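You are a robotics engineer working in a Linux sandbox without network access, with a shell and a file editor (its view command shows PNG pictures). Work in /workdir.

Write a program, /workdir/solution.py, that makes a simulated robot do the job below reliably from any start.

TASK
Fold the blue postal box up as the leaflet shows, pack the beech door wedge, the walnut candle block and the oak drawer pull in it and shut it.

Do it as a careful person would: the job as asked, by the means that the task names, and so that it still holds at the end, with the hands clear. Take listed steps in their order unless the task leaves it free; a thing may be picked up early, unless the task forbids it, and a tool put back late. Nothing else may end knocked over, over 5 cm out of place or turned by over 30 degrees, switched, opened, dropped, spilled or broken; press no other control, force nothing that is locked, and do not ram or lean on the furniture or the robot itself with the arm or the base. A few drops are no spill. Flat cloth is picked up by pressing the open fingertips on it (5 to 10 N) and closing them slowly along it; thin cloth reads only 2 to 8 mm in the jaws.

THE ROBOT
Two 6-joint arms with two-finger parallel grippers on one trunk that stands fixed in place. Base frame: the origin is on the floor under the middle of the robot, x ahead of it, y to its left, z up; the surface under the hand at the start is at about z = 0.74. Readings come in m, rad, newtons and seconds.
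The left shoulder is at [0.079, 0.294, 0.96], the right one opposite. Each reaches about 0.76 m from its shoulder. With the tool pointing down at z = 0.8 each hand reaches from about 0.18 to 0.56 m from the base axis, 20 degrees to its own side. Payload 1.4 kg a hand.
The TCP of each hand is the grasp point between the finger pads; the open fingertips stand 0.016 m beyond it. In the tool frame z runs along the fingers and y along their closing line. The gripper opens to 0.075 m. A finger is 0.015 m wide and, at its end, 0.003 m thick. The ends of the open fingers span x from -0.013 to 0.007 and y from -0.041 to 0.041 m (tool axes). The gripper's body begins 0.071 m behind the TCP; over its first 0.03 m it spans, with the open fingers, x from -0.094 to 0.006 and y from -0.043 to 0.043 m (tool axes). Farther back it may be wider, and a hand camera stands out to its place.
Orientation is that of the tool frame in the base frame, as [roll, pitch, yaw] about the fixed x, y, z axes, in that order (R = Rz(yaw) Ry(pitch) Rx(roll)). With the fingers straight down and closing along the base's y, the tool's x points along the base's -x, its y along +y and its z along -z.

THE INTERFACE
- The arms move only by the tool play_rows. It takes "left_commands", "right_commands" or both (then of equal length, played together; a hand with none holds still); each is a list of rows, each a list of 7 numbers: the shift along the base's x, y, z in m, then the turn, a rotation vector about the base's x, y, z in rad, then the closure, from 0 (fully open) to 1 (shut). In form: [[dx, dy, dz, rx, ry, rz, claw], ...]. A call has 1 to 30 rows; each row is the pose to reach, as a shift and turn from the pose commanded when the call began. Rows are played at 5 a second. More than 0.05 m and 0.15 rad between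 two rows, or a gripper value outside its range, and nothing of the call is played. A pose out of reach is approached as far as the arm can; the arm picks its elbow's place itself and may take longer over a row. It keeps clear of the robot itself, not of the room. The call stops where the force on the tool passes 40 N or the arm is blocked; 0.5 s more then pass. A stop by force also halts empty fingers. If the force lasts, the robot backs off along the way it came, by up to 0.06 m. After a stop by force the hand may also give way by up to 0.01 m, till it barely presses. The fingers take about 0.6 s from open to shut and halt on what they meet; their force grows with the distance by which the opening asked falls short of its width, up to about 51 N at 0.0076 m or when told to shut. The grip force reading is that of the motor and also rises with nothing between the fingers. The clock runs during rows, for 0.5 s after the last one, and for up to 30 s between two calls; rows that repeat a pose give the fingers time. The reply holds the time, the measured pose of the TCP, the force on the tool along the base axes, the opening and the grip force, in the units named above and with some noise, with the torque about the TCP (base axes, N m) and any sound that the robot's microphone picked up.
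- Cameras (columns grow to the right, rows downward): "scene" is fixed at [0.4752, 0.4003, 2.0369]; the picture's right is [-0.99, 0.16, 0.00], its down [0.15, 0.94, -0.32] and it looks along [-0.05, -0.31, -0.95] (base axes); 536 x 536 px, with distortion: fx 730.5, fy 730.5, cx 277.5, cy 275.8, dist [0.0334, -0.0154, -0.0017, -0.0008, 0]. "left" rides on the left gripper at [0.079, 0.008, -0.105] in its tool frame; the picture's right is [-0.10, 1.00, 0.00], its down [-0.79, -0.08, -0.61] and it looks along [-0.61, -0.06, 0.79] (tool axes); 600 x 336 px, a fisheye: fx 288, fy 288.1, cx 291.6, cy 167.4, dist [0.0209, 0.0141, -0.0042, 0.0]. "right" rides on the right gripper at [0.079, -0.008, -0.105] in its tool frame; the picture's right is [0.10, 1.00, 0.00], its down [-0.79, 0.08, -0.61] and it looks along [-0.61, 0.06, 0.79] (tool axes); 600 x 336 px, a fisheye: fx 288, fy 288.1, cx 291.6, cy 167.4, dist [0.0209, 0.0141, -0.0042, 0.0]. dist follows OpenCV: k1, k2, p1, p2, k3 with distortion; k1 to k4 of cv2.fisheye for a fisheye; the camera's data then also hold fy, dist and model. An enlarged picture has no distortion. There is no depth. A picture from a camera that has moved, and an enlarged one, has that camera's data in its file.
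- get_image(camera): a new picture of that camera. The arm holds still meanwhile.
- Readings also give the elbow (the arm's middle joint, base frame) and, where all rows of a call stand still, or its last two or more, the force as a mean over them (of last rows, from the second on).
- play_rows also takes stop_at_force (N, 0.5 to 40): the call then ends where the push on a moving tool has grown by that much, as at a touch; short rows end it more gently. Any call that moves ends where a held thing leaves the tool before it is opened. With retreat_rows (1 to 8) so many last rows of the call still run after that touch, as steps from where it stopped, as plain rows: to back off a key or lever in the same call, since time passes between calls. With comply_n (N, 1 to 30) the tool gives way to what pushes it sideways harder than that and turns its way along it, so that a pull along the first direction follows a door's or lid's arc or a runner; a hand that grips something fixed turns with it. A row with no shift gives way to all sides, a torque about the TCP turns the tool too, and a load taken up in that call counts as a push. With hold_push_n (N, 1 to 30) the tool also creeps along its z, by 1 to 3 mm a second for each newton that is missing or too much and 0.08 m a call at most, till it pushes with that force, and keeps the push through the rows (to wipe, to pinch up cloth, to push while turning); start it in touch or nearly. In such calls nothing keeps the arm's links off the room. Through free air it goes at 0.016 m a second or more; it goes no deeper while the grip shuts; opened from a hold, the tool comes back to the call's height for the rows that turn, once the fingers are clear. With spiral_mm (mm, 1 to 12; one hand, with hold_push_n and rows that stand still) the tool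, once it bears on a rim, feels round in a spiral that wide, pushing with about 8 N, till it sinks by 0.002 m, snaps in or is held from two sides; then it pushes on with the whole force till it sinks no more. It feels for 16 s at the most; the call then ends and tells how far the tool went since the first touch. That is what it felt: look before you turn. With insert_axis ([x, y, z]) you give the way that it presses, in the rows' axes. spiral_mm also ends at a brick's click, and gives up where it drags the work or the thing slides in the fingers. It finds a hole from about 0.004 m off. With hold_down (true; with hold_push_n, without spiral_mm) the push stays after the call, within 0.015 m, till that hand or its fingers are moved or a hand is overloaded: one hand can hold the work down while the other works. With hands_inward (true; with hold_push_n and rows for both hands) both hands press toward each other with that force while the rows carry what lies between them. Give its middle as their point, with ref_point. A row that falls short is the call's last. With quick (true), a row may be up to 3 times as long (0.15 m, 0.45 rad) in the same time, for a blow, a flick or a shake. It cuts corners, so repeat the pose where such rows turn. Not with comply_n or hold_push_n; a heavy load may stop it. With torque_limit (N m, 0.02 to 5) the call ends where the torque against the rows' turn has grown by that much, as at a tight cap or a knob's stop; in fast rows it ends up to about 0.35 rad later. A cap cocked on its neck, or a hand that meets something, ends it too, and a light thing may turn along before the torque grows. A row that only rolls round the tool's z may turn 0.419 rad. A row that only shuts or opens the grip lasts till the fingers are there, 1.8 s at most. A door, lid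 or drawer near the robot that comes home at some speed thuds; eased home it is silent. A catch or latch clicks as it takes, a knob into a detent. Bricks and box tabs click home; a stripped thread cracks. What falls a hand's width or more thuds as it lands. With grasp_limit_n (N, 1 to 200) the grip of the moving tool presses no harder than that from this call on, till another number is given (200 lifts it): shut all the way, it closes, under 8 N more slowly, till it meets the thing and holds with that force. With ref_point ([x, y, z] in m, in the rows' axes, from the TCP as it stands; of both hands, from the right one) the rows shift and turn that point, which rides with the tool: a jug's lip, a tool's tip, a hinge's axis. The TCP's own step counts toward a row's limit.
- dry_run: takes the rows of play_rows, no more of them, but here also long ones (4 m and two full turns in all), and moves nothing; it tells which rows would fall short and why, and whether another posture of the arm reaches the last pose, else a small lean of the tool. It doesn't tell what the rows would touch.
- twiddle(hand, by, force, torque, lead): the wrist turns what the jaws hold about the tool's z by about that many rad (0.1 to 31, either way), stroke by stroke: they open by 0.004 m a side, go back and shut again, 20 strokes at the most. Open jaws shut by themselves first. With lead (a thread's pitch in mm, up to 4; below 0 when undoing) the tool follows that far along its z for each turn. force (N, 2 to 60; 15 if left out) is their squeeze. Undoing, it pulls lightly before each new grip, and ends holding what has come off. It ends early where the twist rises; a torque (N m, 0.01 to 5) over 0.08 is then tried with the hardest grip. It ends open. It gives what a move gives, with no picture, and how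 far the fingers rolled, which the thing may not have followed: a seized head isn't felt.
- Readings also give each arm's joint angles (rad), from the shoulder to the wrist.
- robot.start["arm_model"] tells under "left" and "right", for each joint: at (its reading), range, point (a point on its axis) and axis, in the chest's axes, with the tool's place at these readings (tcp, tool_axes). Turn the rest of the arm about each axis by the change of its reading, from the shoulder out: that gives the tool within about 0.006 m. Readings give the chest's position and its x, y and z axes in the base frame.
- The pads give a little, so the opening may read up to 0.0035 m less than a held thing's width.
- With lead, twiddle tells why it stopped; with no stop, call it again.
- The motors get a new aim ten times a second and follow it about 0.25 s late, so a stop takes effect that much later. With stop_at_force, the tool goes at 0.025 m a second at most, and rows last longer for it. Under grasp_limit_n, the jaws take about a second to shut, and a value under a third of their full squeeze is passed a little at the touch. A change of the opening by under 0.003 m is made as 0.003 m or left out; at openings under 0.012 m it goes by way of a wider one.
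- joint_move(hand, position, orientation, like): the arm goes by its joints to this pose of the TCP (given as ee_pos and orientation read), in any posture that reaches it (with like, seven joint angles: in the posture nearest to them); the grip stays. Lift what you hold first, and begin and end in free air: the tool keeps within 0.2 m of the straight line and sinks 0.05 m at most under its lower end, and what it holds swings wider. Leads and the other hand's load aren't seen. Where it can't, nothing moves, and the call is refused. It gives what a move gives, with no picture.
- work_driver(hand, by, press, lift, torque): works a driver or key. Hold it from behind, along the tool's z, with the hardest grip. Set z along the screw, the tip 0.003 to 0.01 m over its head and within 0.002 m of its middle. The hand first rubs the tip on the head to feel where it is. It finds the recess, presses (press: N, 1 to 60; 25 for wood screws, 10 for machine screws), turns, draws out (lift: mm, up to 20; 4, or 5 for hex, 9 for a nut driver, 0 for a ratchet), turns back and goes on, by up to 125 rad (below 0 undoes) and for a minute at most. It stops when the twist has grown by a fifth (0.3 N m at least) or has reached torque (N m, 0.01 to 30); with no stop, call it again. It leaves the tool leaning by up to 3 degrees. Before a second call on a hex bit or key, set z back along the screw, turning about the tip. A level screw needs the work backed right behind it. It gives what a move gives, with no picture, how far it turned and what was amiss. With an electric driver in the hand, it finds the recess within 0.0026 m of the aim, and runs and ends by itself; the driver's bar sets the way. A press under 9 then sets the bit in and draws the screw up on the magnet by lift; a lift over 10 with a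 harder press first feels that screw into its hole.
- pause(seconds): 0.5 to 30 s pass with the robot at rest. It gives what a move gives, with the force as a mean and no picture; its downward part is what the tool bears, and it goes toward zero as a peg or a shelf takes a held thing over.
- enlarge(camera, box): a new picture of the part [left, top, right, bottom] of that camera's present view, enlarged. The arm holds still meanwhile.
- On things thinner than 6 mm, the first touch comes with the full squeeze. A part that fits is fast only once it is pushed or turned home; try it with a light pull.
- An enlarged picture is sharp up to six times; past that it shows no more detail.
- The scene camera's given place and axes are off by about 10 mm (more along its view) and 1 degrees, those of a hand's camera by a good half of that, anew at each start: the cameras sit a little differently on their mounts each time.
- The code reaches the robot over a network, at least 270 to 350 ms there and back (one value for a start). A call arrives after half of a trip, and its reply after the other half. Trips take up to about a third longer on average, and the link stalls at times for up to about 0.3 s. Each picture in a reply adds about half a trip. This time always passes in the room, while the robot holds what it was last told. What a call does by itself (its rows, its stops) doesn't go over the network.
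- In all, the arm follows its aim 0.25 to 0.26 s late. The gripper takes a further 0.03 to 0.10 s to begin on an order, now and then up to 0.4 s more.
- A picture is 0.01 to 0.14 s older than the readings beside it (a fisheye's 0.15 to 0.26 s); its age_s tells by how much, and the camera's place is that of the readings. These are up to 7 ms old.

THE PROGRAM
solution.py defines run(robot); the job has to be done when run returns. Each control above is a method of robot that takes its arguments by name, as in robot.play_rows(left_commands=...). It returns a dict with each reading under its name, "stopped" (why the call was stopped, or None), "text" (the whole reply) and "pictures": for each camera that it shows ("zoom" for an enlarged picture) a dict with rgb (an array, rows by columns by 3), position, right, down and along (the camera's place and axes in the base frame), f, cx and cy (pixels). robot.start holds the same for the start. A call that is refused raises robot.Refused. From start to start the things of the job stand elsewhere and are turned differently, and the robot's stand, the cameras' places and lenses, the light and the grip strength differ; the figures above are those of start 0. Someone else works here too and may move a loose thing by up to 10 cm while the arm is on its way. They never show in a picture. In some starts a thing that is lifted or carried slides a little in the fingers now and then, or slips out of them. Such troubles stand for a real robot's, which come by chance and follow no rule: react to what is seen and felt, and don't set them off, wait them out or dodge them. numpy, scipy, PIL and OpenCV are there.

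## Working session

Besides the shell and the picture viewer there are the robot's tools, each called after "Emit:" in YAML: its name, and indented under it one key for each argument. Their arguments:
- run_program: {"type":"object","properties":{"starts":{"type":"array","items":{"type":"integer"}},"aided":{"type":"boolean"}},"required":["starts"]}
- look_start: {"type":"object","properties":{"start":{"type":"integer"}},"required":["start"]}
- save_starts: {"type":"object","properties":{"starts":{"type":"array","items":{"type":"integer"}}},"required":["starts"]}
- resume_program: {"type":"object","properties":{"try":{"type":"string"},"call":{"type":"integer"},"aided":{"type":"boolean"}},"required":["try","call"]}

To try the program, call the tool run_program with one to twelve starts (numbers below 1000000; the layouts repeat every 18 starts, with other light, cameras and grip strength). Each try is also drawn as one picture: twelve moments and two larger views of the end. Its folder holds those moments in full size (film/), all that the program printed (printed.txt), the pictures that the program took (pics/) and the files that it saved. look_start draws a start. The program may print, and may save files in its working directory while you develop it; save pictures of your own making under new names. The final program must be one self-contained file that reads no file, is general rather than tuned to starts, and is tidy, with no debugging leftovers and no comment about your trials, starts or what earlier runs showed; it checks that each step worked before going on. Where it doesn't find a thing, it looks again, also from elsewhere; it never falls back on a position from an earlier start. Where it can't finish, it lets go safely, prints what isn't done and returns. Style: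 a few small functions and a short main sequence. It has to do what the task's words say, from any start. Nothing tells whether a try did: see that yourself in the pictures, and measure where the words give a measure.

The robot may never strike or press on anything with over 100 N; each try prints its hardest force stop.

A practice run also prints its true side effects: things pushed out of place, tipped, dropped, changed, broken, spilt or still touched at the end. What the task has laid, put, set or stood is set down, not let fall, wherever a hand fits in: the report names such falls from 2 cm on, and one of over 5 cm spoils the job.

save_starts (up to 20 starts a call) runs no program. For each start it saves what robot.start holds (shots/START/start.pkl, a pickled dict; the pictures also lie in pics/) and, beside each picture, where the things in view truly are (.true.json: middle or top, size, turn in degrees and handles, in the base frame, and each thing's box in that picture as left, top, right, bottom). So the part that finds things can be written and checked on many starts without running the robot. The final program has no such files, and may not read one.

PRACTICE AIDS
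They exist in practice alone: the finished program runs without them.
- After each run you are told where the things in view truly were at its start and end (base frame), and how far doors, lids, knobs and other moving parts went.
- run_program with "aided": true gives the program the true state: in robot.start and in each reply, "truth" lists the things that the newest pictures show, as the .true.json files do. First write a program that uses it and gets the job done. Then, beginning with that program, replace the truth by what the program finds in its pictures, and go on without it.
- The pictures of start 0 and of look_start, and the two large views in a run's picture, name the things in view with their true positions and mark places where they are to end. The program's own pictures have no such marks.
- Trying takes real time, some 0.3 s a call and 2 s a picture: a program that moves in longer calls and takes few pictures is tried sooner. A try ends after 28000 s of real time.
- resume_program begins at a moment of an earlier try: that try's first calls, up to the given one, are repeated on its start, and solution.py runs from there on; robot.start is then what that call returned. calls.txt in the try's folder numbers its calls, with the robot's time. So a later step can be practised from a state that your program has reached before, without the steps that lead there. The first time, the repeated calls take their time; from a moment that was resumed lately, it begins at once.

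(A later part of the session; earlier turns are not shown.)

```bash
cd /workdir && cat src/i_ops.py src/j_job.py
```

```text
# ---------------------------------------------------------------- folding a panel up from the table

CREASE = {"side": 0.25, "fron": 0.28, "wing": 0.23, "flap": 0.25}     # N m that break each kind of crease


def arc(radius, angles, along=0.0):
    angles = np.atleast_1d(angles)
    return np.c_[radius * np.cos(angles), along + 0 * angles, radius * np.sin(angles)]


class Pad:
    """The pad of the outer finger at a panel's edge; places and forces are in the frame of the panel's crease."""
    width = 0.04

    def __init__(self, name, R, along):
        self.name, self.R, self.along = name, R, along
        self.r = 0.1068 if name == "front" else depth(name)
        self.force = CREASE[name[:4]] / self.r
        self.press = max(2.6 * self.force, 8)
        self.low = (corner_drop(R) - CARD / 2) * Z

    def stroke(self, box, points, pushes=(0, 0, 0), speed=0.06):
        return stroke(box.crease(self.name), self.R, points, self.width, pushes, speed, X)

    def place(self, box, arm):
        T = inv(box.T @ box.crease(self.name)) @ arm.tip()
        return T[:3, 3] + T[:3, 1] * np.sign(T[0, 1]) * self.width / 2

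    def beside(self, height):
        return np.array([self.r + 0.007, self.along, height]) + self.low

    def lifting(self, box):
        """Lands beside the flat panel, presses on its edge and takes it up by friction."""
        edge, up = np.array([self.r, self.along, 0]) + self.low, rad([2, 10, 25, 45])
        inward = self.press * np.array([1, 1, 0.7, 0.5] if self.name == "front" else [1, 1, 0.9, 0.7])
        lead = up * (0.9 if self.name == "front" else 0.7)
        return [self.stroke(box, [self.beside(h) for h in (0.015, 0.004, 0, 0)], np.outer([0, 0, -3, -4], Z), 0.05),
                self.stroke(box, [edge] * 3, [[-4, 0, -3], [-7, 0, -3], [-self.press, 0, -2]], 0.02),
                self.stroke(box, arc(self.r - 0.003, up, self.along) + self.low,
                            arc(-inward, lead) + arc(self.force * np.array([0.3, 0.8, 1, 1]), lead + np.pi / 2), 0.04)]

    def entering(self, box):
        """Gets under the raised edge."""
        edge = np.array([self.r, self.along, 0.001]) + self.low
        return [self.stroke(box, [self.beside(h) for h in (0.03, 0.003, 0.001)]),
                self.stroke(box, [edge] * 2, [[-2, 0, 0], [-self.force - 1, 0, 0]], 0.03)]

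    def behind(self, angles):
        """Where the pad's end is with the panel at these angles."""
        angles = np.atleast_1d(angles)
        high = np.interp(angles, rad([60, 90]), [0, 1])[:, None]
        sink = np.outer(np.interp(angles, rad([0, 10, 60]), [0, 0.006, 0.009]), Z)
        return (arc(self.r - 0.009 * high[:, 0], angles, self.along) + arc(CARD / 2, angles - np.pi / 2)
                - (1 - high) * sink + corner_drop(self.R) * Z)

    def pushes(self, angles):
        angles = np.atleast_1d(angles)
        inward = np.interp(angles, rad([10, 30, 55, 75]), [1.3, 1, 0.4, 0])
        onward = np.interp(angles, rad([35, 80, 125, 150]), [1.1, 0.7, 0.7, 1.2])
        return self.force * (arc(-inward, angles) + arc(onward, angles + np.pi / 2))

    def bending(self, box, angles, offset=0):
        return self.stroke(box, self.behind(angles) + offset, self.pushes(angles))

    def leaving(self, box, angle):
        back = self.behind(np.linspace(angle - rad(10), 0.5 * angle - rad(10), 5))
        return self.stroke(box, [*back, back[-1] * [1, 1, 0] + (self.r + 0.025) * Z], speed=0.08)


def pad_works(box, name, until):
    frame = box.crease(name)
    places = {"side": (0, 0.045, -0.045), "wing": np.array([0.225, 0.205, 0.245]) * frame[1, 1],
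              "flap": (0, 0.035, -0.035), "fron": (0, 0.018, -0.018)}[name[:4]]
    works = []
    for along in places:
        holds = presses(apply(frame, [[-back, along + aside, CARD / 2] for back in (0.085, 0.11) for aside in (0, 0.018, -0.018)]))
        for yaw in (np.pi / 2, -np.pi / 2):
            for pitch in (0, 15, -15, 30, -30):
                pad = Pad(name, leaning(yaw, 0, rad(5)) @ about(1, rad(pitch)), along)
                strokes = [pad.stroke(box, pad.beside(0.05)), pad.lifting(box)[2],
                           pad.bending(box, np.linspace(rad(60), until, 4)), pad.leaving(box, until)]
                works.append(Work(strokes, holds, 0.6 * pad.press * frame[:3, 0] - 20 * Z, abs(pitch) / 8e3, pad))
    return works


def fold_up(bench, name, until, dwell=0.5):
    """Lifts a panel and bends it so far over that it stays up."""
    states = [bench.box.folded({name: angle}) for angle in np.linspace(rad(45), until, 4)]
    plan = bench.plan(pad_works(bench.box, name, until), family(name), states)
    arm, pad = plan.arm, plan.work.how
    bench.begin(plan)
    bench.look(arm)
    for _ in range(4):
        if bench.box.angles[name] > rad(5):
            break
        for s in pad.lifting(bench.box):
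            bench.do(arm, s, hold=20)
        bench.do(arm, pad.stroke(bench.box, pad.beside(0.04)), hold=10)
        bench.box.angles[name] = rad(10)
        bench.look(arm)
    else:
        raise Failed("the " + name + " doesn't come up")
    for s in pad.entering(bench.box):
        bench.do(arm, s, hold=HOLD)
    offset, angle = np.zeros(3), bench.box.angles[name]
    for _ in range(14):
        goal = min(angle + rad(20 if angle < 0.9 else 45), until)
        angles = np.linspace(angle, goal, 4)[1:] if goal - angle > 0.4 else goal
        bench.do(arm, pad.bending(bench.box, angles, offset), hold=HOLD)
        place = pad.place(bench.box, arm)
        offset += 0.5 * (pad.behind(goal)[0] - place) * [1, 0, 1]
        angle = max(np.arctan2(place[2] - corner_drop(pad.R), place[0]) + CARD / 2 / pad.r, angle + rad(5) * (angle < 1))
        log("   angle", np.degrees(angle), "offset", offset * 1e3)
        if angle > until - rad(2):
            break
    bench.hands.wait(dwell); log(tr())
    bench.do(arm, pad.leaving(bench.box, angle), hold=10)
    bench.box.angles[name] = sprung(angle)
    bench.look(arm)
    bench.end(plan)


# ---------------------------------------------------------------- the ears

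def ear_stroke(box, name, angles, width, flip, lean, height=0.032, speed=0.07):
    """The jaws stand astride an ear and turn with it about its crease."""
    wall = "side" + name[-1]
    frame = box.folded({wall: np.pi / 2}).crease(name)
    out = arc(1, angles) @ frame[:3, :3].T
    yaw = azimuth(out * flip)
    R = upright(yaw) @ about(1, -(heading(yaw) @ lean))
    points = frame[:3, 3] * [1, 1, 0] + (0.039 + 0.005 * flip) * out + np.multiply.outer(height + 0 * yaw, Z)
    return Stroke(pose(R, points), width + 0 * yaw, wrench(0 * points), speed)


def ear_works(box, name, until):
    side, end = (1 if name[-1] == "+" else -1), (1 if name[0] == "b" else -1)
    holds = presses([[u, v, CARD] for u, v in ((-0.03 * side, -0.04 * end), (0, -0.11 * end), (0.05, -0.17), (-0.05, -0.17),
                                               (0.06, 0.18), (-0.06, 0.18), (0.06, 0.27), (-0.06, 0.27))])
    start, works = box.angles[name], []
    for last in (until, rad(125), rad(95)):
        for flip in (1, -1):
            for lean in (0 * X, 0.3 * X, -0.3 * X, 0.3 * Y, -0.3 * Y):
                how = flip, lean
                strokes = [ear_stroke(box, name, start, 0.03, *how, 0.075), ear_stroke(box, name, start, 0.03, *how),
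                           ear_stroke(box, name, np.linspace(start, last, 7), 0.004, *how),
                           ear_stroke(box, name, sprung(last), 0.02, *how, 0.075)]
                if last > start * 1.75 + 0.3:
                    works.append(Work(strokes, holds, -10 * Z, 0.012 * (last < until) + 0.004 * (until - last) + 0.005 * np.linalg.norm(lean), (last, how)))
    return works


def sprung(angle):
    """Where a crease comes to rest that was bent so far."""
    return 0.57 * (angle - rad(12))


def fold_ear(bench, name, until, dwell=4):
    wall = "side" + name[-1]
    plan = bench.plan(ear_works(bench.box, name, until), [name], [bench.box.folded({name: a}) for a in rad([45, 90, 135])])
    arm, (last, how) = plan.arm, plan.work.how
    bench.begin(plan)
    bench.look(arm)
    box, start = bench.box, bench.box.angles[name]
    bench.do(arm, ear_stroke(box, name, [start] * 2, 0.03, *how, np.array([0.05, 0.032])))
    bench.do(arm, ear_stroke(box, name, [start] * 4, 0.0035, *how))
    for part in np.array_split(np.linspace(start, last, 12), 3):
        bench.do(arm, ear_stroke(box, name, part, 0.0035, *how))
    bench.hands.wait(dwell)
    bench.do(arm, ear_stroke(box, name, np.linspace(last, sprung(last), 6), np.linspace(0.008, 0.016, 6), *how))
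    bench.do(arm, ear_stroke(box, name, sprung(last), 0.02, *how, 0.075))
    bench.box.angles[name] = sprung(last)
    bench.look(arm)
    bench.end(plan)


# ---------------------------------------------------------------- the front wall

class Roller:
    """The inner finger, which raises the front wall and rolls its top over the ears; the outer one backs the wall."""

    def __init__(self, R):
        self.R = R

    def stroke(self, box, points, widths=0.045, pushes=(0, 0, 0), speed=0.06):
        return stroke(box.crease("front"), self.R, points + corner_drop(self.R) * Z, widths, pushes, speed, -X)

    def place(self, box, arm):
        T = inv(box.T @ box.crease("front")) @ arm.tip()
        return T[:3, 3] - T[:3, 1] * np.sign(T[0, 1]) * arm.width / 2 - corner_drop(self.R) * Z

    def raising(self, box, angles):
        return self.stroke(box, arc(0.107, angles) + [0.006, 0, -0.018], pushes=arc(1.5, angles + np.pi / 2))

    def on_top(self, bends):
        """Where the finger is with the inner wall turned so far from upright."""
        bends = np.atleast_1d(bends)
        back = np.outer(np.interp(bends, rad([60, 120]), [0.003, 0]), X)
        return 0.0508 * Z + arc(0.0069, np.pi / 2 + bends / 2) + arc(0.031, np.pi / 2 + bends) + arc(CARD / 2, bends) + back

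    def rolling(self, box, bends, offset=0):
        bends = np.atleast_1d(bends)
        points = self.on_top(bends)
        pushes = arc(-np.interp(bends, rad([30, 70]), [7, 5]), bends) - np.outer(np.interp(bends, rad([0, 50]), [3, 0]), Z)
        pushes[:, 0] = np.minimum(pushes[:, 0], 0)
        widths = np.interp(bends, rad([95, 115]), [0.012, 0.002]) - points[:, 0]
        return self.stroke(box, points + offset, np.where(bends < rad(80), 0.05, widths), pushes)

    def middle(self, box, arm):
        return apply(inv(box.T @ box.crease("front")), arm.tip()[:3, 3]) - corner_drop(self.R) * Z

    def centred(self, box, points, widths, pushes=(0, 0, 0), speed=0.06):
        return stroke(box.crease("front"), self.R, points + corner_drop(self.R) * Z, widths, pushes, speed)

    def pinching(self, box):
        """Squeezes the inner wall upright and lets go slowly, so that its tabs drop into their slots."""
        high, low = np.array([-0.0035, 0, 0.02]), np.array([-0.0035, 0, 0.008])
        return [self.centred(box, [high] * 3, 0.004), self.centred(box, [high, low, low], 0.008, -8 * Z, 0.03),
                self.centred(box, [low] * 2, 0.0115), self.centred(box, [low] * 2, 0.015)]


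def roll_works(box):
    holds = presses([[u, v, CARD] for v in (0.05, 0.11, 0.18, 0.26) for u in (0, 0.02, -0.02)])
    works = []
    for yaw in (np.pi / 2, -np.pi / 2):
        for pitch in (0, 15, -15, 30, -30):
            roller = Roller(upright(yaw) @ about(1, rad(pitch)))
            first = arc(0.107, box.angles["front"]) + [0.02, 0, 0.02]
            strokes = [roller.stroke(box, first), roller.raising(box, rad([45, 90])), roller.rolling(box, rad([10, 60, 100, 175]))]
            works.append(Work(strokes, holds, np.array([0, -4.2, -HOLD]), abs(pitch) / 8e3, roller))
    return works


def roll_front(bench):
    states = [bench.box.folded({"front": a, "rim": b, "inner": b}) for a, b in rad([[45, 0], [90, 0], [90, 25], [90, 50]])]
    plan = bench.plan(roll_works(bench.box), family("front"), states)
    arm, roller = plan.arm, plan.work.how
    bench.begin(plan)
    bench.look(arm)
    box = bench.box
    bench.do(arm, roller.stroke(box, arc(0.107, box.angles["front"]) + [0.02, 0, -0.018]), hold=HOLD)
    bench.do(arm, roller.raising(box, np.linspace(box.angles["front"], np.pi / 2, 4)), hold=HOLD)
    offset, bend = np.zeros(3), 0
    for _ in range(14):
        goal = min(bend + rad(25), rad(175))
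        bench.do(arm, roller.rolling(box, goal, offset), hold=HOLD)
        place = roller.place(box, arm)
        offset += 0.5 * (roller.on_top(goal)[0] - place) * [1, 0, 1]
        bends = rad(np.arange(0, 181))
        bend = bends[np.linalg.norm(roller.on_top(bends) - place * [1, 0, 1], axis=1).argmin()]
        log("   bend", np.degrees(bend), "place", place * 1e3, "offset", offset * 1e3)
        if bend > rad(150):
            break
    for s in roller.pinching(box):
        bench.do(arm, s, hold=10)
    wall = roller.middle(box, arm)
    bench.do(arm, roller.centred(box, [wall, wall + 0.065 * Z], 0.018), hold=10)
    bench.look(arm)
    bench.hands.clicks = 0
    top = wall * [1, 1, 0] + [-0.002, 0, 0.054]
    bench.do(arm, roller.centred(box, [top + 0.012 * Z] * 3 + [top], 0, np.outer([0, 0, 0, -2], Z)), hold=10)
    for press in (16, 24, 30):
        bench.do(arm, roller.centred(box, [top] * 2, 0, -press * Z), hold=10)
        if bench.hands.clicks >= 2:
            break
    bench.do(arm, roller.centred(box, [top, top + 0.03 * Z], 0), hold=10)
    bench.look(arm)
    bench.end(plan)


# ---------------------------------------------------------------- moving the box

def wall_grips(box):
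    """Ways to take the box by a wall that stands: poses of the fingertips in its frame."""
    grips = []
    for name in ("side+", "side-"):
        if box.angles[name] > rad(60):
            frame = box.crease(name)
            for along in (0, 0.04, -0.04):
                for yaw in (np.pi / 2, -np.pi / 2):
                    grips += [frame @ pose(upright(yaw) @ about(1, rad(pitch)), [0, along, 0.03]) for pitch in (0, 25, -25)]
    return grips


def slide(bench, goal):
    """Takes the box by a wall and slides it to another place."""
    way = inv(bench.box.T) @ between(bench.box.T, goal, np.linspace(0, 1, 7))
    works = []
    for grip in wall_grips(bench.box):
        poses = np.array([raised(grip, 0.045), *(way @ grip), raised(way[-1] @ grip, 0.045)])
        works.append(Work([Stroke(poses, np.full(9, 0.04), np.zeros((9, 6)), 0.08)], None, None, 0.002 * abs(grip[2, 0]), grip))
    plan = bench.plan(works, list(PANELS), enough=-1)
    arm, grip = plan.arm, plan.work.how
    bench.begin(plan)
    bench.hands.line(arm, [bench.box.T @ grip], 0.08)
    bench.hands.line(arm, [bench.box.T @ grip] * 4, width=0, grasp_limit_n=15)
    bench.hands.line(arm, bench.box.T @ way @ grip, 0.07)
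    bench.hands.line(arm, [goal @ grip] * 3, width=0.025, grasp_limit_n=200)
    bench.hands.line(arm, [raised(goal @ grip, 0.045)], 0.08)
    bench.box.T = goal
    log("slid to", goal[:2, 3], np.degrees(azimuth(goal[:3, 0])))
    bench.look(arm)


# ---------------------------------------------------------------- the job

class Bench:
    """The hands, and what is known of the things before them."""

    def __init__(self, hands, box, leaflet, items):
        self.hands, self.box, self.leaflet, self.items = hands, box, leaflet, items

    def things(self):
        return [CHEST, *self.leaflet, *self.items.values()]

    def travel(self, poses, widths):
        goals = {arm: arm.solve(T)[0] if np.ndim(T) == 2 else T for arm, T in poses.items()}
        self.hands.swing(route(self.hands.arms, goals, widths, self.things(), self.box.blocks()), widths)

    def on_table(self, points):
        """How far points lie inside the part of the table that is known to be there."""
        edges = unit(np.roll(self.table, -1, 0) - self.table)
        inward = edges[:, ::-1] * [-1, 1]
        return (points[..., :2] @ inward.T - (self.table * inward).sum(1)).min(-1)

    def plan_at(self, T, works, moving=(), states=()):
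        """The best plan with the box standing at T."""
        holds = [None if w.holds is None else w.holds[self.on_table(apply(T, w.holds[:, :3, 3])) > 0.01] for w in works]
        works = [w._replace(holds=points) for w, points in zip(works, holds)]
        return choose(self.hands.arms, Box(T, self.box.angles), self.things(), works, moving, [Box(T, s.angles) for s in states])

    def places(self, turns):
        """Where the box can slide to in a straight line, the nearest first, and how far that is."""
        here = np.r_[self.box.T[:2, 3], azimuth(self.box.T[:3, 0])]
        grid = np.stack(np.meshgrid(np.arange(0.28, 0.54, 0.02), np.arange(-0.27, 0.28, 0.03), here[2] + rad(turns)), -1).reshape(-1, 3)
        grid = grid[self.on_table(apply(flat_pose(*grid.T), 0.8 * self.box.corners(["floor"]))).min(-1) > 0]
        corners = self.box.corners()
        rim = np.vstack([corners, (corners + np.roll(corners, 1, 0)) / 2])
        way = flat_pose(*np.linspace(here + 0 * grid, grid, 7).T)
        clear = gaps((apply(way, rim), 0), [*self.leaflet, *self.items.values()]).min(-1)
        grid = grid[(clear >= np.minimum(clear[:, :1], [0] + [0.015] * 5 + [0.025]) - 0.001).all(1)]
        far = np.linalg.norm((grid - here) * [1, 1, 0.2], axis=1)
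        return flat_pose(*grid[np.argsort(far)].T), np.sort(far)

    def plan(self, works, moving=(), states=(), enough=0.008):
        """The best plan, if need be after the box is moved to a better place."""
        t0 = time.time()
        plan = self.plan_at(self.box.T, works, moving, states)
        if plan.room < enough:
            best = plan.room + 0.003, None
            places, far = self.places(np.arange(-60, 61, 12) if wall_grips(self.box) else np.zeros(1))
            hope = np.minimum(hopes(self.hands.arms, places, works), 0.014) - 0.03 * far
            for k in np.argsort(-hope)[:40]:
                if hope[k] < best[0] + 0.002:
                    break
                score = min(self.plan_at(places[k], works, moving, states).room, 0.014) - 0.03 * far[k]
                if score > best[0]:
                    best = score, places[k]
            log("search", plan.room, len(places), best[0], "%.1fs" % (time.time() - t0))
            if best[1] is not None:
                slide(self, best[1])
                plan = self.plan_at(self.box.T, works, moving, states)
        log("plan", moving[:1], plan.room, plan.arm and plan.arm.side, "%.1fs" % (time.time() - t0), describe(plan))
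        if plan.room < -0.006:
            raise Failed("the hands have no room")
        return plan

    def begin(self, plan, gap=0):
        """Brings the working hand to its start, and has the other one press the card down or keep away."""
        arm, other, first = plan.arm, self.hands.other(plan.arm), plan.work.strokes[0]
        aside = standby(other) if plan.hold is None else backed(self.box.T @ plan.hold, HOVER)
        self.travel({arm: self.box.T @ first.poses[0], other: aside}, {arm: first.widths[0], other: gap})
        if plan.hold is not None:
            down = self.box.T @ plan.hold
            self.hands.line(other, [raised(backed(down, 0.004), 0.005), down, down, down], 0.06, push=np.outer([0, -1, -5, -10], Z))

    def look(self, arm):
        sync(self)

    def do(self, arm, s, **options):
        reply = self.hands.line(arm, self.box.T @ s.poses, s.speed, s.widths, wrench(s.pushes, self.box.T[:3, :3]), **options)
        note(self, arm, s)
        return reply

    def end(self, plan):
        if plan.hold is not None:
            other = self.hands.other(plan.arm)
            self.hands.line(other, [other.tip(), raised(other.tip(), 0.005), backed(other.tip(), HOVER)], 0.1)
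```

```bash
cd /workdir && cat my/nip.py my/lid.py my/pack.py my/x.py; cat my/e24.py; cat src/dev.py
```

```text
class Nip:
    def __init__(s, name, yaw, along, pitch=0): s.name, s.yaw, s.along, s.pitch, s.r = name, yaw, along, pitch, depth(name)
    def stroke(s, box, back, rolls, widths, press=0, lift=0, height=0, speed=0.05, side=0):
        back, rolls, widths, press, lift, height, side = np.broadcast_arrays(*map(np.atleast_1d, (back, rolls, widths, press, lift, height, side)))
        R = leaning(s.yaw + 0*rolls, np.pi + 0*rolls, rolls) @ about(1, s.pitch)
        pts = np.c_[-back, s.along + 0*back, CARD/2 + height + corner_drop(R) + 0.002*np.sin(rolls).clip(0)]
        push = np.c_[-side, 0*back, lift - press, 0*back, -(press + lift)*widths/2*np.cos(rolls), 0*back]
        return stroke(box.crease(s.name), R, pts, widths, push, speed, -X)
def nip_works(box, name):
    frame = box.crease(name); works=[]
    for along in {"side": (0, 0.045, -0.045), "wing": np.array([0.225, 0.205, 0.245]) * frame[1, 1], "flap": (0, 0.035, -0.035)}[name[:4]]:
        for yaw in (np.pi/2, -np.pi/2):
            for pitch in (0, 15, -15, 30, -30):
                n = Nip(name, yaw, along, rad(pitch))
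                works.append(Work([n.stroke(box, .027, 0, .075, height=.05), n.stroke(box, .027, rad([0, 30, 15]), [.07, .06, .02], 20, 5)], None, None, abs(pitch)/8e3, n))
    return works
def hand_state(B, arm, n):
    T = inv(B.box.T @ B.box.crease(n.name)) @ arm.tip(); y = T[:3,1]*np.sign(T[0,1])
    log('    inner', np.round((T[:3,3]-y*arm.width/2)*1e3,1), 'outer', np.round((T[:3,3]+y*arm.width/2)*1e3,1), 'roll %.1f w %.1f grip %.0f' % (np.degrees(np.arcsin(y[2])), arm.width*1e3, _DEV['last'].get(arm.side+'_grasp_force',0)), arm.force, tr())
def chain(*ss):
    return Stroke(*(np.concatenate([s[k] for s in ss]) for k in range(3)), ss[0].speed)
def nip_up(B, name, until, dwell, enough=0.002, plan=None, end=.014):
    H=B.hands
    globals()['note']=lambda *a:None
    if plan is None:
        plan=B.plan(nip_works(B.box,name),[name],[],enough=enough); B.begin(plan)
    arm,n=plan.arm,plan.work.how
    def do(s,**k): B.do(arm,s,**k); hand_state(B,arm,n)
    def back():
        T = inv(B.box.T @ B.box.crease(n.name)) @ arm.tip(); return -(T[0,3]-abs(T[0,1])*arm.width/2)
    def under(s,by=.012): return s._replace(widths=s.widths-by)
    for k in range(7):
        H.picture(arm); sync(B); box=B.box; rest=box.angles[name]; log('CYCLE',k,tr())
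        if rest>until: break
        flat=rest<rad(4); r0=rad(-2.5); N=20 if flat else 15; P=29; S=8 if flat else 6
        a=min(.075-n.r*np.cos(rest)-.005, n.r+.004); w=min(a+n.r*np.cos(rest),.075)
        land=chain(n.stroke(box,a,r0,.075,height=[.012,.005]), n.stroke(box,a,r0,.075,[3,10,P-8],[-1,-3,-3]))
        do(chain(land,under(n.stroke(box,a,r0,[w]*4,P-3,-3*flat,side=np.linspace(2,S,4)))),grasp_limit_n=N)
        top=np.arctan2(.013,a); going=True
        if arm.width>w-.008 and rest<rad(45):
            rolls=rad([0,4,9,14] if flat else [0,10,20,30]); top=rolls[-1]
            s=(n.r*np.sin(rest)+a*np.sin(rolls))/n.r; ws=a*np.cos(rolls)+n.r*np.sqrt(1-np.minimum(s,.8)**2)
            do(under(n.stroke(box,a,rolls,ws,P,[2,5,4,4],side=S,speed=.03),.012 if end else .010))
            a=back()
            T = inv(B.box.T @ B.box.crease(n.name)) @ arm.tip()
            going = not flat and arm.width<ws[-1]-.009 and a>.02
        if going:
            ws=np.linspace(arm.width,end if end else a*np.cos(top)+n.r*np.cos(rad(100)-top)+.0015,5)[1:]
            do(n.stroke(box,a,np.interp(ws,[a,a+.02],[top,top*(.5 if top<.5 else 1)]),ws,P-5,0,side=3,speed=.02))
            H.wait(dwell); a=back(); log(tr())
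        do(chain(n.stroke(box,a,[top,top,top/2,0],[arm.width+.005,min(.075,arm.width+.03),.075,.075],[P-5,15,10,2],0),n.stroke(box,a,0,.075,height=[.004,.02])))
    do(n.stroke(box,a,0,.075,height=[.055]))


# ---------------------------------------------------------------- the back wall and the lid

class Closer:
    """The hand that takes the lid over, leaning back; places are those of its front finger, from the back wall's crease."""

    def __init__(self, yaw, pitch, along):
        self.R, self.along = leaning(yaw, 0, rad(31)) @ about(1, pitch), along

    def stroke(self, box, points, widths=0, pushes=(0, 0, 0)):
        return stroke(box.crease("back"), self.R, points + self.along * Y + corner_drop(self.R) * Z, widths, pushes, 0.07, -X)

    def place(self, box, arm):
        T = inv(box.T @ box.crease("back")) @ arm.tip()
        return (T[:3, 3] - T[:3, 1] * np.sign(T[0, 1]) * arm.width / 2 - corner_drop(self.R) * Z) * [1, 0, 1]

    def behind(self, angles):
        """Where the finger is when the back wall and the lid together are bent so far."""
        angles = np.atleast_1d(angles)
        r = np.interp(angles, rad([45, 75, 100, 135, 145, 180]), [0.158, 0.138, 0.135, 0.074, 0.061, 0.058])
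        sink = np.interp(angles, rad([45, 75]), [0.018, 0])
        return arc(0.051, np.minimum(angles, np.pi / 2)) + arc(r, angles) + arc(0.004, angles - np.pi / 2) - np.outer(sink, Z)

    def pushing(self, box, angles, offset=0, extra=0):
        angles = np.atleast_1d(angles)
        return self.stroke(box, self.behind(angles) + offset, np.interp(angles, rad([100, 135]), [0, 0.073]),
                           arc(np.interp(angles, rad([110, 135]), [1.5, 0]), angles + np.pi / 2) + extra)

    def lifting(self, box, angles, width, back=0, pull=0):
        """The jaws stand astride the flap and take the lid's end up."""
        angles, back = np.broadcast_arrays(np.atleast_1d(angles), back)
        R = about(1, -0.6 * angles) @ self.R
        points = arc(0.204, angles, self.along) - R[:, :, 2] * (0.018 + back[:, None])
        return stroke(box.crease("back"), R, points, width, arc(pull, angles + 0.6), 0.08)

    def raising(self, box, way=1):
        """From behind the lid's end to the back wall, which it pushes upright."""
        points = np.array([[235, 0, 75], [200, 0, 70], [150, 0, 110], [95, 0, 150], [45, 0, 150], [20, 0, 100], [3, 0, 45], [3, 0, 45]]) / 1e3
        return self.stroke(box, points[::way], 0, np.outer([0, 0, 1, 1, 1.5, 2.5, 4, 4][::way], -X))


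def closers():
    return [(Closer(yaw, pitch, along), abs(pitch) / 150 + abs(along) / 30) for yaw in (np.pi / 2, -np.pi / 2)
            for pitch in rad([0, 15, -15, 30, -30]) for along in (0, 0.03, -0.03)]


def back_works(box):
    holds = presses([[u, v, CARD] for v in (0.02, -0.01) for u in (0, 0.025, -0.025)])
    return [Work([c.lifting(box, 0, 0.036, 0.05), c.lifting(box, rad([0, 35, 68]), 0.02), c.raising(box)], holds, -HOLD * Z, cost, c)
            for c, cost in closers()]


def raise_back(bench):
    plan = bench.plan(back_works(bench.box), family("back"), [bench.box.folded({"back": a}) for a in rad([30, 60, 90])], enough=0.003)
    arm, closer = plan.arm, plan.work.how
    bench.begin(plan)
    bench.look(arm)
    box = bench.box
    bench.do(arm, closer.lifting(box, 0, 0.036, [0.025, 0]), hold=HOLD)
    bench.do(arm, closer.lifting(box, [0] * 4, 0), hold=HOLD, grasp_limit_n=200)
    bench.do(arm, closer.lifting(box, rad([10, 20, 30, 40, 50, 60, 68]), 0, pull=2), hold=HOLD)
    bench.hands.picture(arm); log(tr())
    bench.do(arm, closer.lifting(box, rad([60, 50, 40, 32]), 0), hold=HOLD)
    bench.do(arm, chain(closer.lifting(box, rad(32), 0.036, [0, 0, 0, 0.045]), closer.stroke(box, np.array([[0.24, 0, 0.15]]), 0.02)), hold=HOLD)
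    bench.look(arm)
    bench.do(arm, closer.raising(box), hold=HOLD)
    bench.hands.picture(arm); log(tr())
    bench.do(arm, closer.stroke(box, np.array([[30, 0, 70], [80, 0, 120], [170, 0, 140], [200, 0, 170]]) / 1e3), hold=HOLD)
    bench.box.angles["back"] = rad(45)
    bench.look(arm)
    bench.end(plan)


def tucking(box, R, along, points, push=0):
    """The upper finger of the hand that leans out over the front wall, in the frame of that wall's crease."""
    return stroke(box.crease("front"), R, np.array(points) + along * Y + corner_drop(R) * Z, 0.01, -push * X, 0.08, -X)


def shut_works(box):
    turns = [leaning(yaw, 0, rad(lean)) @ about(1, rad(pitch)) for lean in (40, 32) for pitch in (0, 15, -15, 30, -30) for yaw in (np.pi / 2, -np.pi / 2)]
    holds = np.array([tucking(box, R, along, [-0.006, 0, 0.0535]).poses[0] for along in (0, 0.025, -0.025) for R in turns])
    return [Work([c.pushing(box, box.angles["back"], [0.04, 0, 0]), c.pushing(box, rad([75, 100, 120, 135, 156, 180]))],
                 holds, -HOLD * Z, cost, c) for c, cost in closers()]


def shut_lid(B):
    H=B.hands
    states = [B.box.folded({'back': a, 'lid': b}) for a, b in rad([[60, 0], [90, 0], [90, 22], [90, 45]])]
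    plan = B.plan(shut_works(B.box), family('back'), states, enough=0.003)
    arm, c = plan.arm, plan.work.how; other = H.other(arm)
    B.begin(plan, 0.01); B.look(arm); box = B.box; a = box.angles['back'] + box.angles['lid']
    log('anchor', apply(inv(box.T @ box.crease('front')), other.tip()[:3, 3]) * 1e3)
    for part in (np.linspace(a, rad(75), 3), rad([88, 100]), rad([110, 120]), rad([128, 135])):
        B.do(arm, c.pushing(box, part), hold=15)
    H.picture(other); B.look(other); log(tr())
    B.c, B.arm, B.hold = c, arm, plan.hold
    keep('half', B)


def tuck(B):
    H=B.hands; c=B.c; arm=B.arm; other=H.other(arm); box=B.box; hold = inv(box.crease('front')) @ B.hold
    def A(x, z, f=0): return tucking(box, hold[:3, :3], hold[1, 3], [x, 0, z], f)
    def show():
        T = inv(box.T @ box.crease('front')) @ other.tip()
        log('   B', np.round(c.place(box, arm)*1e3), 'A', np.round((T[:3, 3] - T[:3, 1]*np.sign(T[0, 1])*other.width/2)*1e3), tr())
    globals()['note']=lambda *a: show()
    def both(sa, sb):
        plans = {}; claws = {}; pushes = {}
        for x, s in ((other, sa), (arm, sb)):
            plans[x] = x.solve(between(x.tip(x.goal), box.T @ s.poses[-1], [.2, .4, .6, .8, 1, 1]))[0]; claws[x] = 1 - s.widths[-1]/JAW
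            pushes[x] = np.linspace(x.push, wrench(s.pushes[-1], box.T[:3, :3]), 6)[[1, 2, 3, 4, 5, 5]]
        H.play(plans, claws, pushes); show()
    def Bs(x, z, offset=0, push=(0, 0, 0)): return c.stroke(box, np.array([x, 0, z]) + offset, .073, push)
    offset = np.zeros(3)
    for k, (x, z) in enumerate(((-.047, .096), (-.048, .086), (-.05, .0815))):
        if k == 1: B.do(other, chain(A(-.006, .0535), A(-.003, .06), A(.03, .075), A(.045, .095)))
        B.do(arm, Bs(x, z, offset), hold=15 * (k == 0)); offset += .7*([x, 0, z] - c.place(box, arm))
    H.picture(other); snap(H, (200, 200, 450, 450))
    for x, z, f in ((.01, .093, 1), (-.005, .085, 3), (-.013, .083, 3.5), (-.014, .083, 4)):
        both(A(x, z, f), Bs(-.061, .0815, offset * Z, -f*X)); offset += .6*(.0815 - c.place(box, arm)[2])*Z
    H.picture(other)
    for za, zb, f in ((.072, .077, 1), (.061, .072, 2), (.061, .066, 5), (.061, .063, 8), (.061, .063, 11)):
        both(A(-.013, za, 4), Bs(-.061, zb, offset * Z, [-4, 0, -f]))
        if c.place(box, arm)[2] < .066: break
    H.picture(other)
    both(A(.01, .08), Bs(-.059, .063, offset * Z, [-1, 0, -f]))
    B.do(other, A(.04, .11))
    B.do(arm, Bs(-.059, .054, 0, -14*Z)); H.picture(other); log(tr()); H.wait(5)
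    B.do(arm, Bs(-.055, .065)); B.do(arm, Bs(-.02, .13))
    H.picture(other); log(tr()); H.wait(20); H.picture(other); snap(H, (200, 200, 450, 450)); log(tr(1))
note0=note


# ---------------------------------------------------------------- packing

SIZES = {"beech": (0.1, 0.032, 0.028), "walnut": (0.054, 0.054, 0.028), "oak": (0.1, 0.022, 0.028)}
GRIP_AT = {"beech": (-0.015, -0.032, 0.005), "walnut": (0, 0.012, -0.012), "oak": (0, 0.028, -0.028)}
SLOTS = {"oak": (-0.051, -0.005), "beech": (0.044, -0.005), "walnut": (-0.006, 0.035)}      # or mirrored


def item_turns(name):
    return np.arange(0, 2 * np.pi, np.pi / 2 if name == "walnut" else np.pi)


def item_grips(name):
    """Poses of the fingertips in an item's frame, and what speaks against each."""
    grips, costs = [], []
    for yaw in item_turns(name):
        for along in GRIP_AT[name]:
            for pitch in rad(np.arange(-50, 51, 10)):
                for roll in rad([0, 10, -10]):
                    R = about(2, yaw) @ about(0, roll) @ about(1, pitch) @ upright(0.0)
                    at = along * (heading(yaw) if name == "walnut" else X) + R[:, 2] * [0.012, 0.012, 0]
                    grips.append(pose(R, at + (0.004 + corner_drop(R) + 0.02 * abs(roll)) * Z))
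                    costs.append(0.006 * pitch ** 2 + 0.03 * abs(roll) + 0.1 * abs(along - GRIP_AT[name][0]))
    return np.array(grips), np.array(costs)


def best_carry(bench, name):
    """The arm, the grip and the item's place in the box that leave the most room."""
    T, low, high = bench.items[name]
    grips, costs = item_grips(name)
    others = [(B, a + [0.006, 0.006, 0], b - 0.006) for n, (B, a, b) in bench.items.items() if n != name]
    things, panels = [CHEST, *bench.leaflet, *others], bench.box.blocks()
    slots = [(m, pose(about(2, yaw + np.pi / 2), [m * SLOTS[name][0], SLOTS[name][1], CARD])) for m in bench.mirrors for yaw in item_turns(name)]
    best = -1, None
    for arm in bench.hands.arms:
        def room(poses, width):
            return elbow_room(arm, np.array(poses), width, np.zeros(3), things, panels)[3].min(0)
        picking = room([T @ grips, raised(T @ grips, 0.05), raised(T @ grips, 0.09)], min(2 * high[1] + 0.025, JAW))
        for mirror, slot in slots:
            down = bench.box.T @ slot @ grips
            score = np.minimum(np.minimum(picking, room([down, raised(down, 0.075)], 2 * high[1] + 0.008)), 0.01) - costs
            if score.max() > best[0]:
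                best = score.max(), (arm, grips[score.argmax()], mirror, slot)
    return best


def pack(bench, name):
    hands = bench.hands
    room, (arm, grip, mirror, slot) = best_carry(bench, name)
    log("carry", name, room, arm.side, mirror, np.round(grip[:3, 3] * 1e3), np.round(grip[:3, 2], 2))
    T, low, high = bench.items.pop(name)
    wide = min(2 * high[1] + 0.03, JAW)
    bench.travel({arm: raised(T @ grip, 0.06), hands.other(arm): standby(hands.other(arm))}, {arm: wide})
    hands.picture(arm)
    hands.line(arm, [raised(T @ grip, 0.01), T @ grip], 0.07)
    hands.line(arm, [T @ grip] * 3, width=0, grasp_limit_n=30)
    hands.line(arm, [raised(T @ grip, 0.08)], 0.1)
    log("  held", arm.width * 1e3); hands.picture(arm)
    arm.load = np.c_[apply(inv(grip), np.linspace([low[0] + 0.015, 0, 0.014], [high[0] - 0.015, 0, 0.014], 4)), np.full(4, 0.02)]
    down = bench.box.T @ slot @ grip
    bench.travel({arm: raised(down, 0.075)}, {})
    arm.load = Arm.load
    hands.picture(arm)
    hands.line(arm, [raised(down, 0.034)], 0.08)
    log("  off", apply(inv(bench.box.T), arm.tip()[:3, 3]) * 1e3 - (slot @ grip)[:3, 3] * 1e3)
    hands.settle(arm, raised(down, 0.034), 0.0015, 2)
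    hands.line(arm, [raised(down, 0.004), raised(down, -0.004)], 0.05)
    log("  off", apply(inv(bench.box.T), arm.tip()[:3, 3]) * 1e3 - (slot @ grip)[:3, 3] * 1e3)
    hands.line(arm, [raised(down, -0.004)] * 3, width=2 * high[1] + 0.008)
    hands.line(arm, [raised(down, 0.075)], 0.1, grasp_limit_n=200)
    hands.picture(arm)
    bench.items[name], bench.mirrors = (bench.box.T @ slot, low, high), [mirror]
    it = true_items(_DEV['G'])[name][0]; it = inv(bench.box.T) @ it
    log("  lies", np.round(it[:2, 3] * 1e3), np.degrees(azimuth(it[:3, 0])), "slot", slot[:2, 3] * 1e3, tr())


TOPS = {"beech": [(-0.03, 0, 0.026), (0, 0, 0.019), (0.03, 0, 0.011)], "walnut": [(0, 0, 0.025)],
        "oak": [(0, 0, 0.028), (0.028, 0, 0.028), (-0.028, 0, 0.028)]}


def draw_near(bench, name):
    """Presses a fingertip on an item that lies too far off, and slides it nearer."""
    hands = bench.hands
    T, low, high = bench.items.pop(name)
    shifts = np.array([far * heading(way) for far in (0.04, 0.08, 0.12, 0.16, 0.2) for way in rad(np.arange(90, 271, 15))])
    outline = apply(T, [[x, y, 0.01] for x in (low[0], 0, high[0]) for y in (low[1], high[1])])
    ways = outline + np.multiply.outer(np.linspace(0, 1, 7), shifts)[:, :, None]
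    clear = gaps((ways, 0), bench.things() + bench.box.blocks()).min(-1)
    free = (clear >= np.minimum(clear[0], np.array([0, .01, .01, .01, .01, .02, .03])[:, None]) - 0.001).all(0) & (bench.on_table(ways[-1]).min(-1) > -0.02)
    far = np.min([np.linalg.norm((T[:3, 3] + shifts - arm.foot)[:, :2], axis=1) for arm in hands.arms], 0)
    shift = shifts[np.argmin(np.maximum(far, 0.48) + 0.1 * np.linalg.norm(shifts, axis=1) + ~free)]
    turns = np.array([(yaw, toward, lean) for yaw in rad(np.arange(0, 360, 20)) for toward in rad(np.arange(120, 241, 15)) for lean in rad([20, 35, 45, 52, 58, 63])])
    R = leaning(*turns.T)
    down = pose(R[:, None], apply(T, TOPS[name]) + corner_drop(R)[:, None, None] * Z).reshape(-1, 4, 4)
    best = -1, None, None
    for arm in hands.arms:
        room = elbow_room(arm, np.stack([raised(down, 0.04), down, pose(p=shift) @ down]), 0, -5 * Z, bench.things(), bench.box.blocks())[3].min(0)
        if room.max() > best[0]:
            best = room.max(), arm, down[room.argmax()]
    room, arm, down = best
    log("draw", name, shift, room, arm.side, np.round(down[:3, 2], 2), np.round(down[:3, 0], 2))
    bench.items[name] = T, low, high
    bench.travel({arm: raised(down, 0.04), hands.other(arm): standby(hands.other(arm))}, {arm: 0})
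    hands.picture(arm)
    hands.line(arm, [raised(down, 0.006), down, down, down], 0.06, push=np.outer([0, -1, -4, -5], Z))
    hands.line(arm, [down, pose(p=shift) @ down], 0.06, push=2 * unit(shift) - 5 * Z)
    hands.line(arm, [arm.tip(), raised(arm.tip(), 0.05)], 0.1)
    hands.picture(arm)
    bench.items[name] = pose(p=shift) @ T, low, high
    if not _DEV.get('mock'): bench.items[name] = true_items(_DEV['G'])[name]
    log("  moved", (bench.items[name][0][:3, 3] - T[:3, 3]) * 1e3, _DEV['truth'][[n for n in _DEV['truth'] if n.startswith(name)][0]])
def fixtip(H):
    for a in H.arms:
        a.reach=a.reach+[0,0,.002]; a.mount=pose(p=[0,0,-.002])@a.mount; del a.lag; a.push=np.zeros(3)
def main(robot):
    B=bench('/workdir/runs/048_start6/ck_back.pkl',robot); log(tr(1)); H=B.hands
    B.mirrors=[-1]
    pack(B,'oak'); pack(B,'beech'); draw_near(B,'walnut'); pack(B,'walnut'); keep('packed',B)
    B.items={}
    shut_lid(B); tuck(B); keep('shut',B)


# ---------------------------------------------------------------- DEV
import pickle, time, os, traceback
np.set_printoptions(precision=3, suppress=True, linewidth=220)
_LOG = []
_DEV = dict(calls=0, t=0.0, truth={}, last=None)
def log(*a):
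    line = f"[{_DEV['calls']} {_DEV['t']:.0f}s] " + " ".join(f"{x:.3f}" if isinstance(x, float) else str(x) for x in a)
    with open("log.txt", "a") as f: f.write(line + "\n")
_NAMES = {'right side':'side+','left side':'side-','right front ear':'front ear+','left front ear':'front ear-','right back ear':'back ear+','left back ear':'back ear-',
 'front wall':'front','wall top':'rim','inner wall':'inner','back wall':'back','lid':'lid','lid flap':'flap','right lid wing':'wing+','left lid wing':'wing-'}
class Spy:
    def __init__(s, robot):
        s.r = robot; s.start = robot.start; s.Refused = robot.Refused; s.note(robot.start)
    def note(s, r):
        _DEV['t'] = r.get('t', _DEV['t']); _DEV['last'] = r
        _DEV['seen'] = set()
        for t in r.get('truth') or []:
            n = t['name'].replace('blue postal box ', ''); n = _NAMES.get(n, n); _DEV['truth'][n] = t; _DEV['seen'].add(n)
    def __getattr__(s, n):
        def f(**k):
            r = getattr(s.r, n)(**k); _DEV['calls'] += 1; s.note(r)
            ex = [l for l in r['text'].split('\n') if not l.startswith(('left', 'right', 't:', 'taken', 'chest', 'stops so')) or 'short' in l]
            if any(ex) and n != 'enlarge': log('TEXT', ex)
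            return r
        return f
def tr(*names):
    T = _DEV['truth']; b = T.get('blue postal box')
    if not b: return ''
    now = {n: round(T[n]['now']) for n in PANELS if n in T}; now['box'] = (*np.round(np.array(b['centre'][:2])*1e3).astype(int).tolist(), b['yaw'], b['tilt'])
    old = _DEV.get('told', {}) if not names else {}; _DEV['told'] = now
    return " ".join(f"{n.replace(' ear','E')}={v}{'' if n in _DEV['seen'] or n == 'box' else '?'}" for n, v in now.items() if v != old.get(n, 0))
def true_box():
    T = _DEV['truth']; b = T['blue postal box']
    return Box(flat_pose(*b['centre'][:2], rad(b['yaw'])), {n: rad(T[n]['now']) for n in PANELS if n in T})
def save(name, *objs):
    hands = objs[0]; r = hands.robot; hands.robot = None
    pickle.dump((_DEV, objs), open(f"ck_{name}.pkl", "wb")); hands.robot = r
    log("CHECKPOINT", name, "call", _DEV['calls'])
def load(path, robot):
    class U(pickle.Unpickler):
        def find_class(s, m, n):
            return globals()[n] if n in globals() and isinstance(globals()[n], type) and not m.startswith(('numpy', 'scipy')) else super().find_class(m, n)
    d, objs = U(open(path, "rb")).load(); _DEV.update(d); objs[0].robot = Spy(robot)
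    for a in objs[0].arms:
        if np.shape(getattr(a, 'goal', 0)) != (6,): a.goal = a.q.copy()
    return objs
def publish():
    import sys, types
    m = types.ModuleType(Arm.__module__); m.__dict__.update(globals()); sys.modules[Arm.__module__] = m
def snap(hands, box=(0, 0, 536, 536)):
    return hands.robot.enlarge(camera='scene', box=list(box))['pictures']['zoom']
def run(robot):
    publish()
    try:
        main(robot)
    except Exception:
        log(traceback.format_exc()); print(traceback.format_exc()[-600:])
def describe(plan):
    if plan.arm is None: return ''
    d=lambda T: "p%s cam %.0f lean %.0f to %.0f" % (np.round(T[:3,3]*1e3), np.degrees(azimuth(T[:3,0])), np.degrees(np.arccos(-T[2,2])), np.degrees(azimuth(-T[:3,2])))
    return d(plan.work.strokes[0].poses[0]) + ('' if plan.hold is None else ' HOLD ' + d(plan.hold))
def note(B, arm, s):
    p = apply(inv(B.box.T), arm.tip()[:3, 3])
    log('  at', np.round(p*1e3).astype(int), 'off', np.round((p - s.poses[-1][:3, 3])*1e3).astype(int), 'w%.0f' % (arm.width*1e3), tr())
def true_box():
    T = _DEV['truth']; b = T['blue postal box']
    ang = {n: rad(T[n]['now']) for n in PANELS if n in T}
    x0 = np.r_[b['centre'][:2], rad(b['yaw'])]
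    m = Box(np.eye(4), ang); P = [np.zeros(2)]; Q = [b['centre'][:2]]
    for n in PANELS:
        if n in T and n in _DEV['seen'] and 'pivot' in T[n] and n[:4] != 'wing' and 'ear' not in n and abs(m.crease(n)[2,3]) < .003:
            P.append(m.crease(n)[:2, 3]); Q.append(T[n]['pivot'][:2])
    P = np.c_[np.array(P), np.zeros(len(P))]
    x = least_squares(lambda x: np.r_[(apply(flat_pose(*x), P)[:, :2] - Q).ravel(), (x[2]-x0[2])*.05], x0).x
    return Box(flat_pose(*x), ang)
def leaflet_blocks(x, y, yaw):
    T = flat_pose(x, y, yaw)
    return [(T @ pose(about(0, s * rad(20)), [0, s * 0.0965, 0]), np.array([-.21, -.004, 0]), np.array([.21, .004, .282])) for s in (1, -1)]
def true_items(G=np.eye(4)):
    return {n.split()[0]: (G @ flat_pose(*t['centre'][:2], rad(t['yaw'])), np.array(t['size']) * [-.5, -.5, 0], np.array(t['size']) * [.5, .5, 1])
            for n, t in _DEV['truth'].items() if n.split()[0] in ('beech', 'walnut', 'oak')}
def sync(B):
    if _DEV.get('mock'): return
    b = true_box(); B.box = Box(_DEV['G'] @ b.T, b.angles)
def bench(path, robot):
    B, = load(path, robot)[1:]
    if not hasattr(B.hands, 'clicks'): B.hands.clicks = 0
    for a in B.hands.arms: a.push = wrench(a.push)
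    if not hasattr(B.hands, 'astray'): B.hands.astray = set()
    if not hasattr(B, 'table'): B.table = hull(np.vstack([apply(flat_pose(.357,-.019,rad(153)), RIM), [T[:3,3] for T,a,b in B.items.values()], [apply(T, [x,0,0]) for T,a,b in B.leaflet for x in (-.21,.21)]]))
    return B
def hull(P):
    return cv2.convexHull(np.float32(P[:, :2]))[:, 0].astype(float)
def keep(name, B): save(name, B.hands, B)
def why(arm, T, width, push, things, panels):
    q, margin = arm.solve(T); aim = q + arm.strain(q, push)
    balls, aimed = arm_balls(arm, q, width), arm_balls(arm, aim, width)
    lim = np.minimum(q - arm.range[:, 0], arm.range[:, 1] - q)
    parts = dict(joint=(np.minimum.reduce([margin, arm.margin(aim), 2.25 - q[..., 2]]) - .03) / 10, card=np.minimum(gaps(balls, panels), over_table(balls))[..., TIPS:].min(-1) + .004,
        things=gaps(balls, things).min(-1) - .008, chest=gaps(aimed, [CHEST]).min(-1) - .008, give=(0.135 - np.linalg.norm(aimed[0][..., 0, :] - balls[0][..., 0, :], axis=-1)) / 2)
    k = min(parts, key=lambda k: parts[k].min()); i = parts[k].argmin()
    return '%s %.0f@%d%s' % (k, parts[k].min() * 1e3, i, ' j%d' % (lim[i].argmin() + 1 if lim[i].min() < .2 else 0) if k == 'joint' else '')
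def whys(B, works, moving, T=None, top=99):
    box = Box(B.box.T if T is None else T, B.box.angles); poses, widths, pushes = joined(works); out = []
    for arm in B.hands.arms:
        for k, w in enumerate(works):
            out.append((why(arm, box.T @ poses[k], widths[k], wrench(pushes[k], box.T[:3, :3]), B.things(), box.blocks([n for n in PANELS if n not in moving])), arm.side[0], k))
    return sorted(out, key=lambda o: -float(o[0].split()[1].split('@')[0]))[:top]
```

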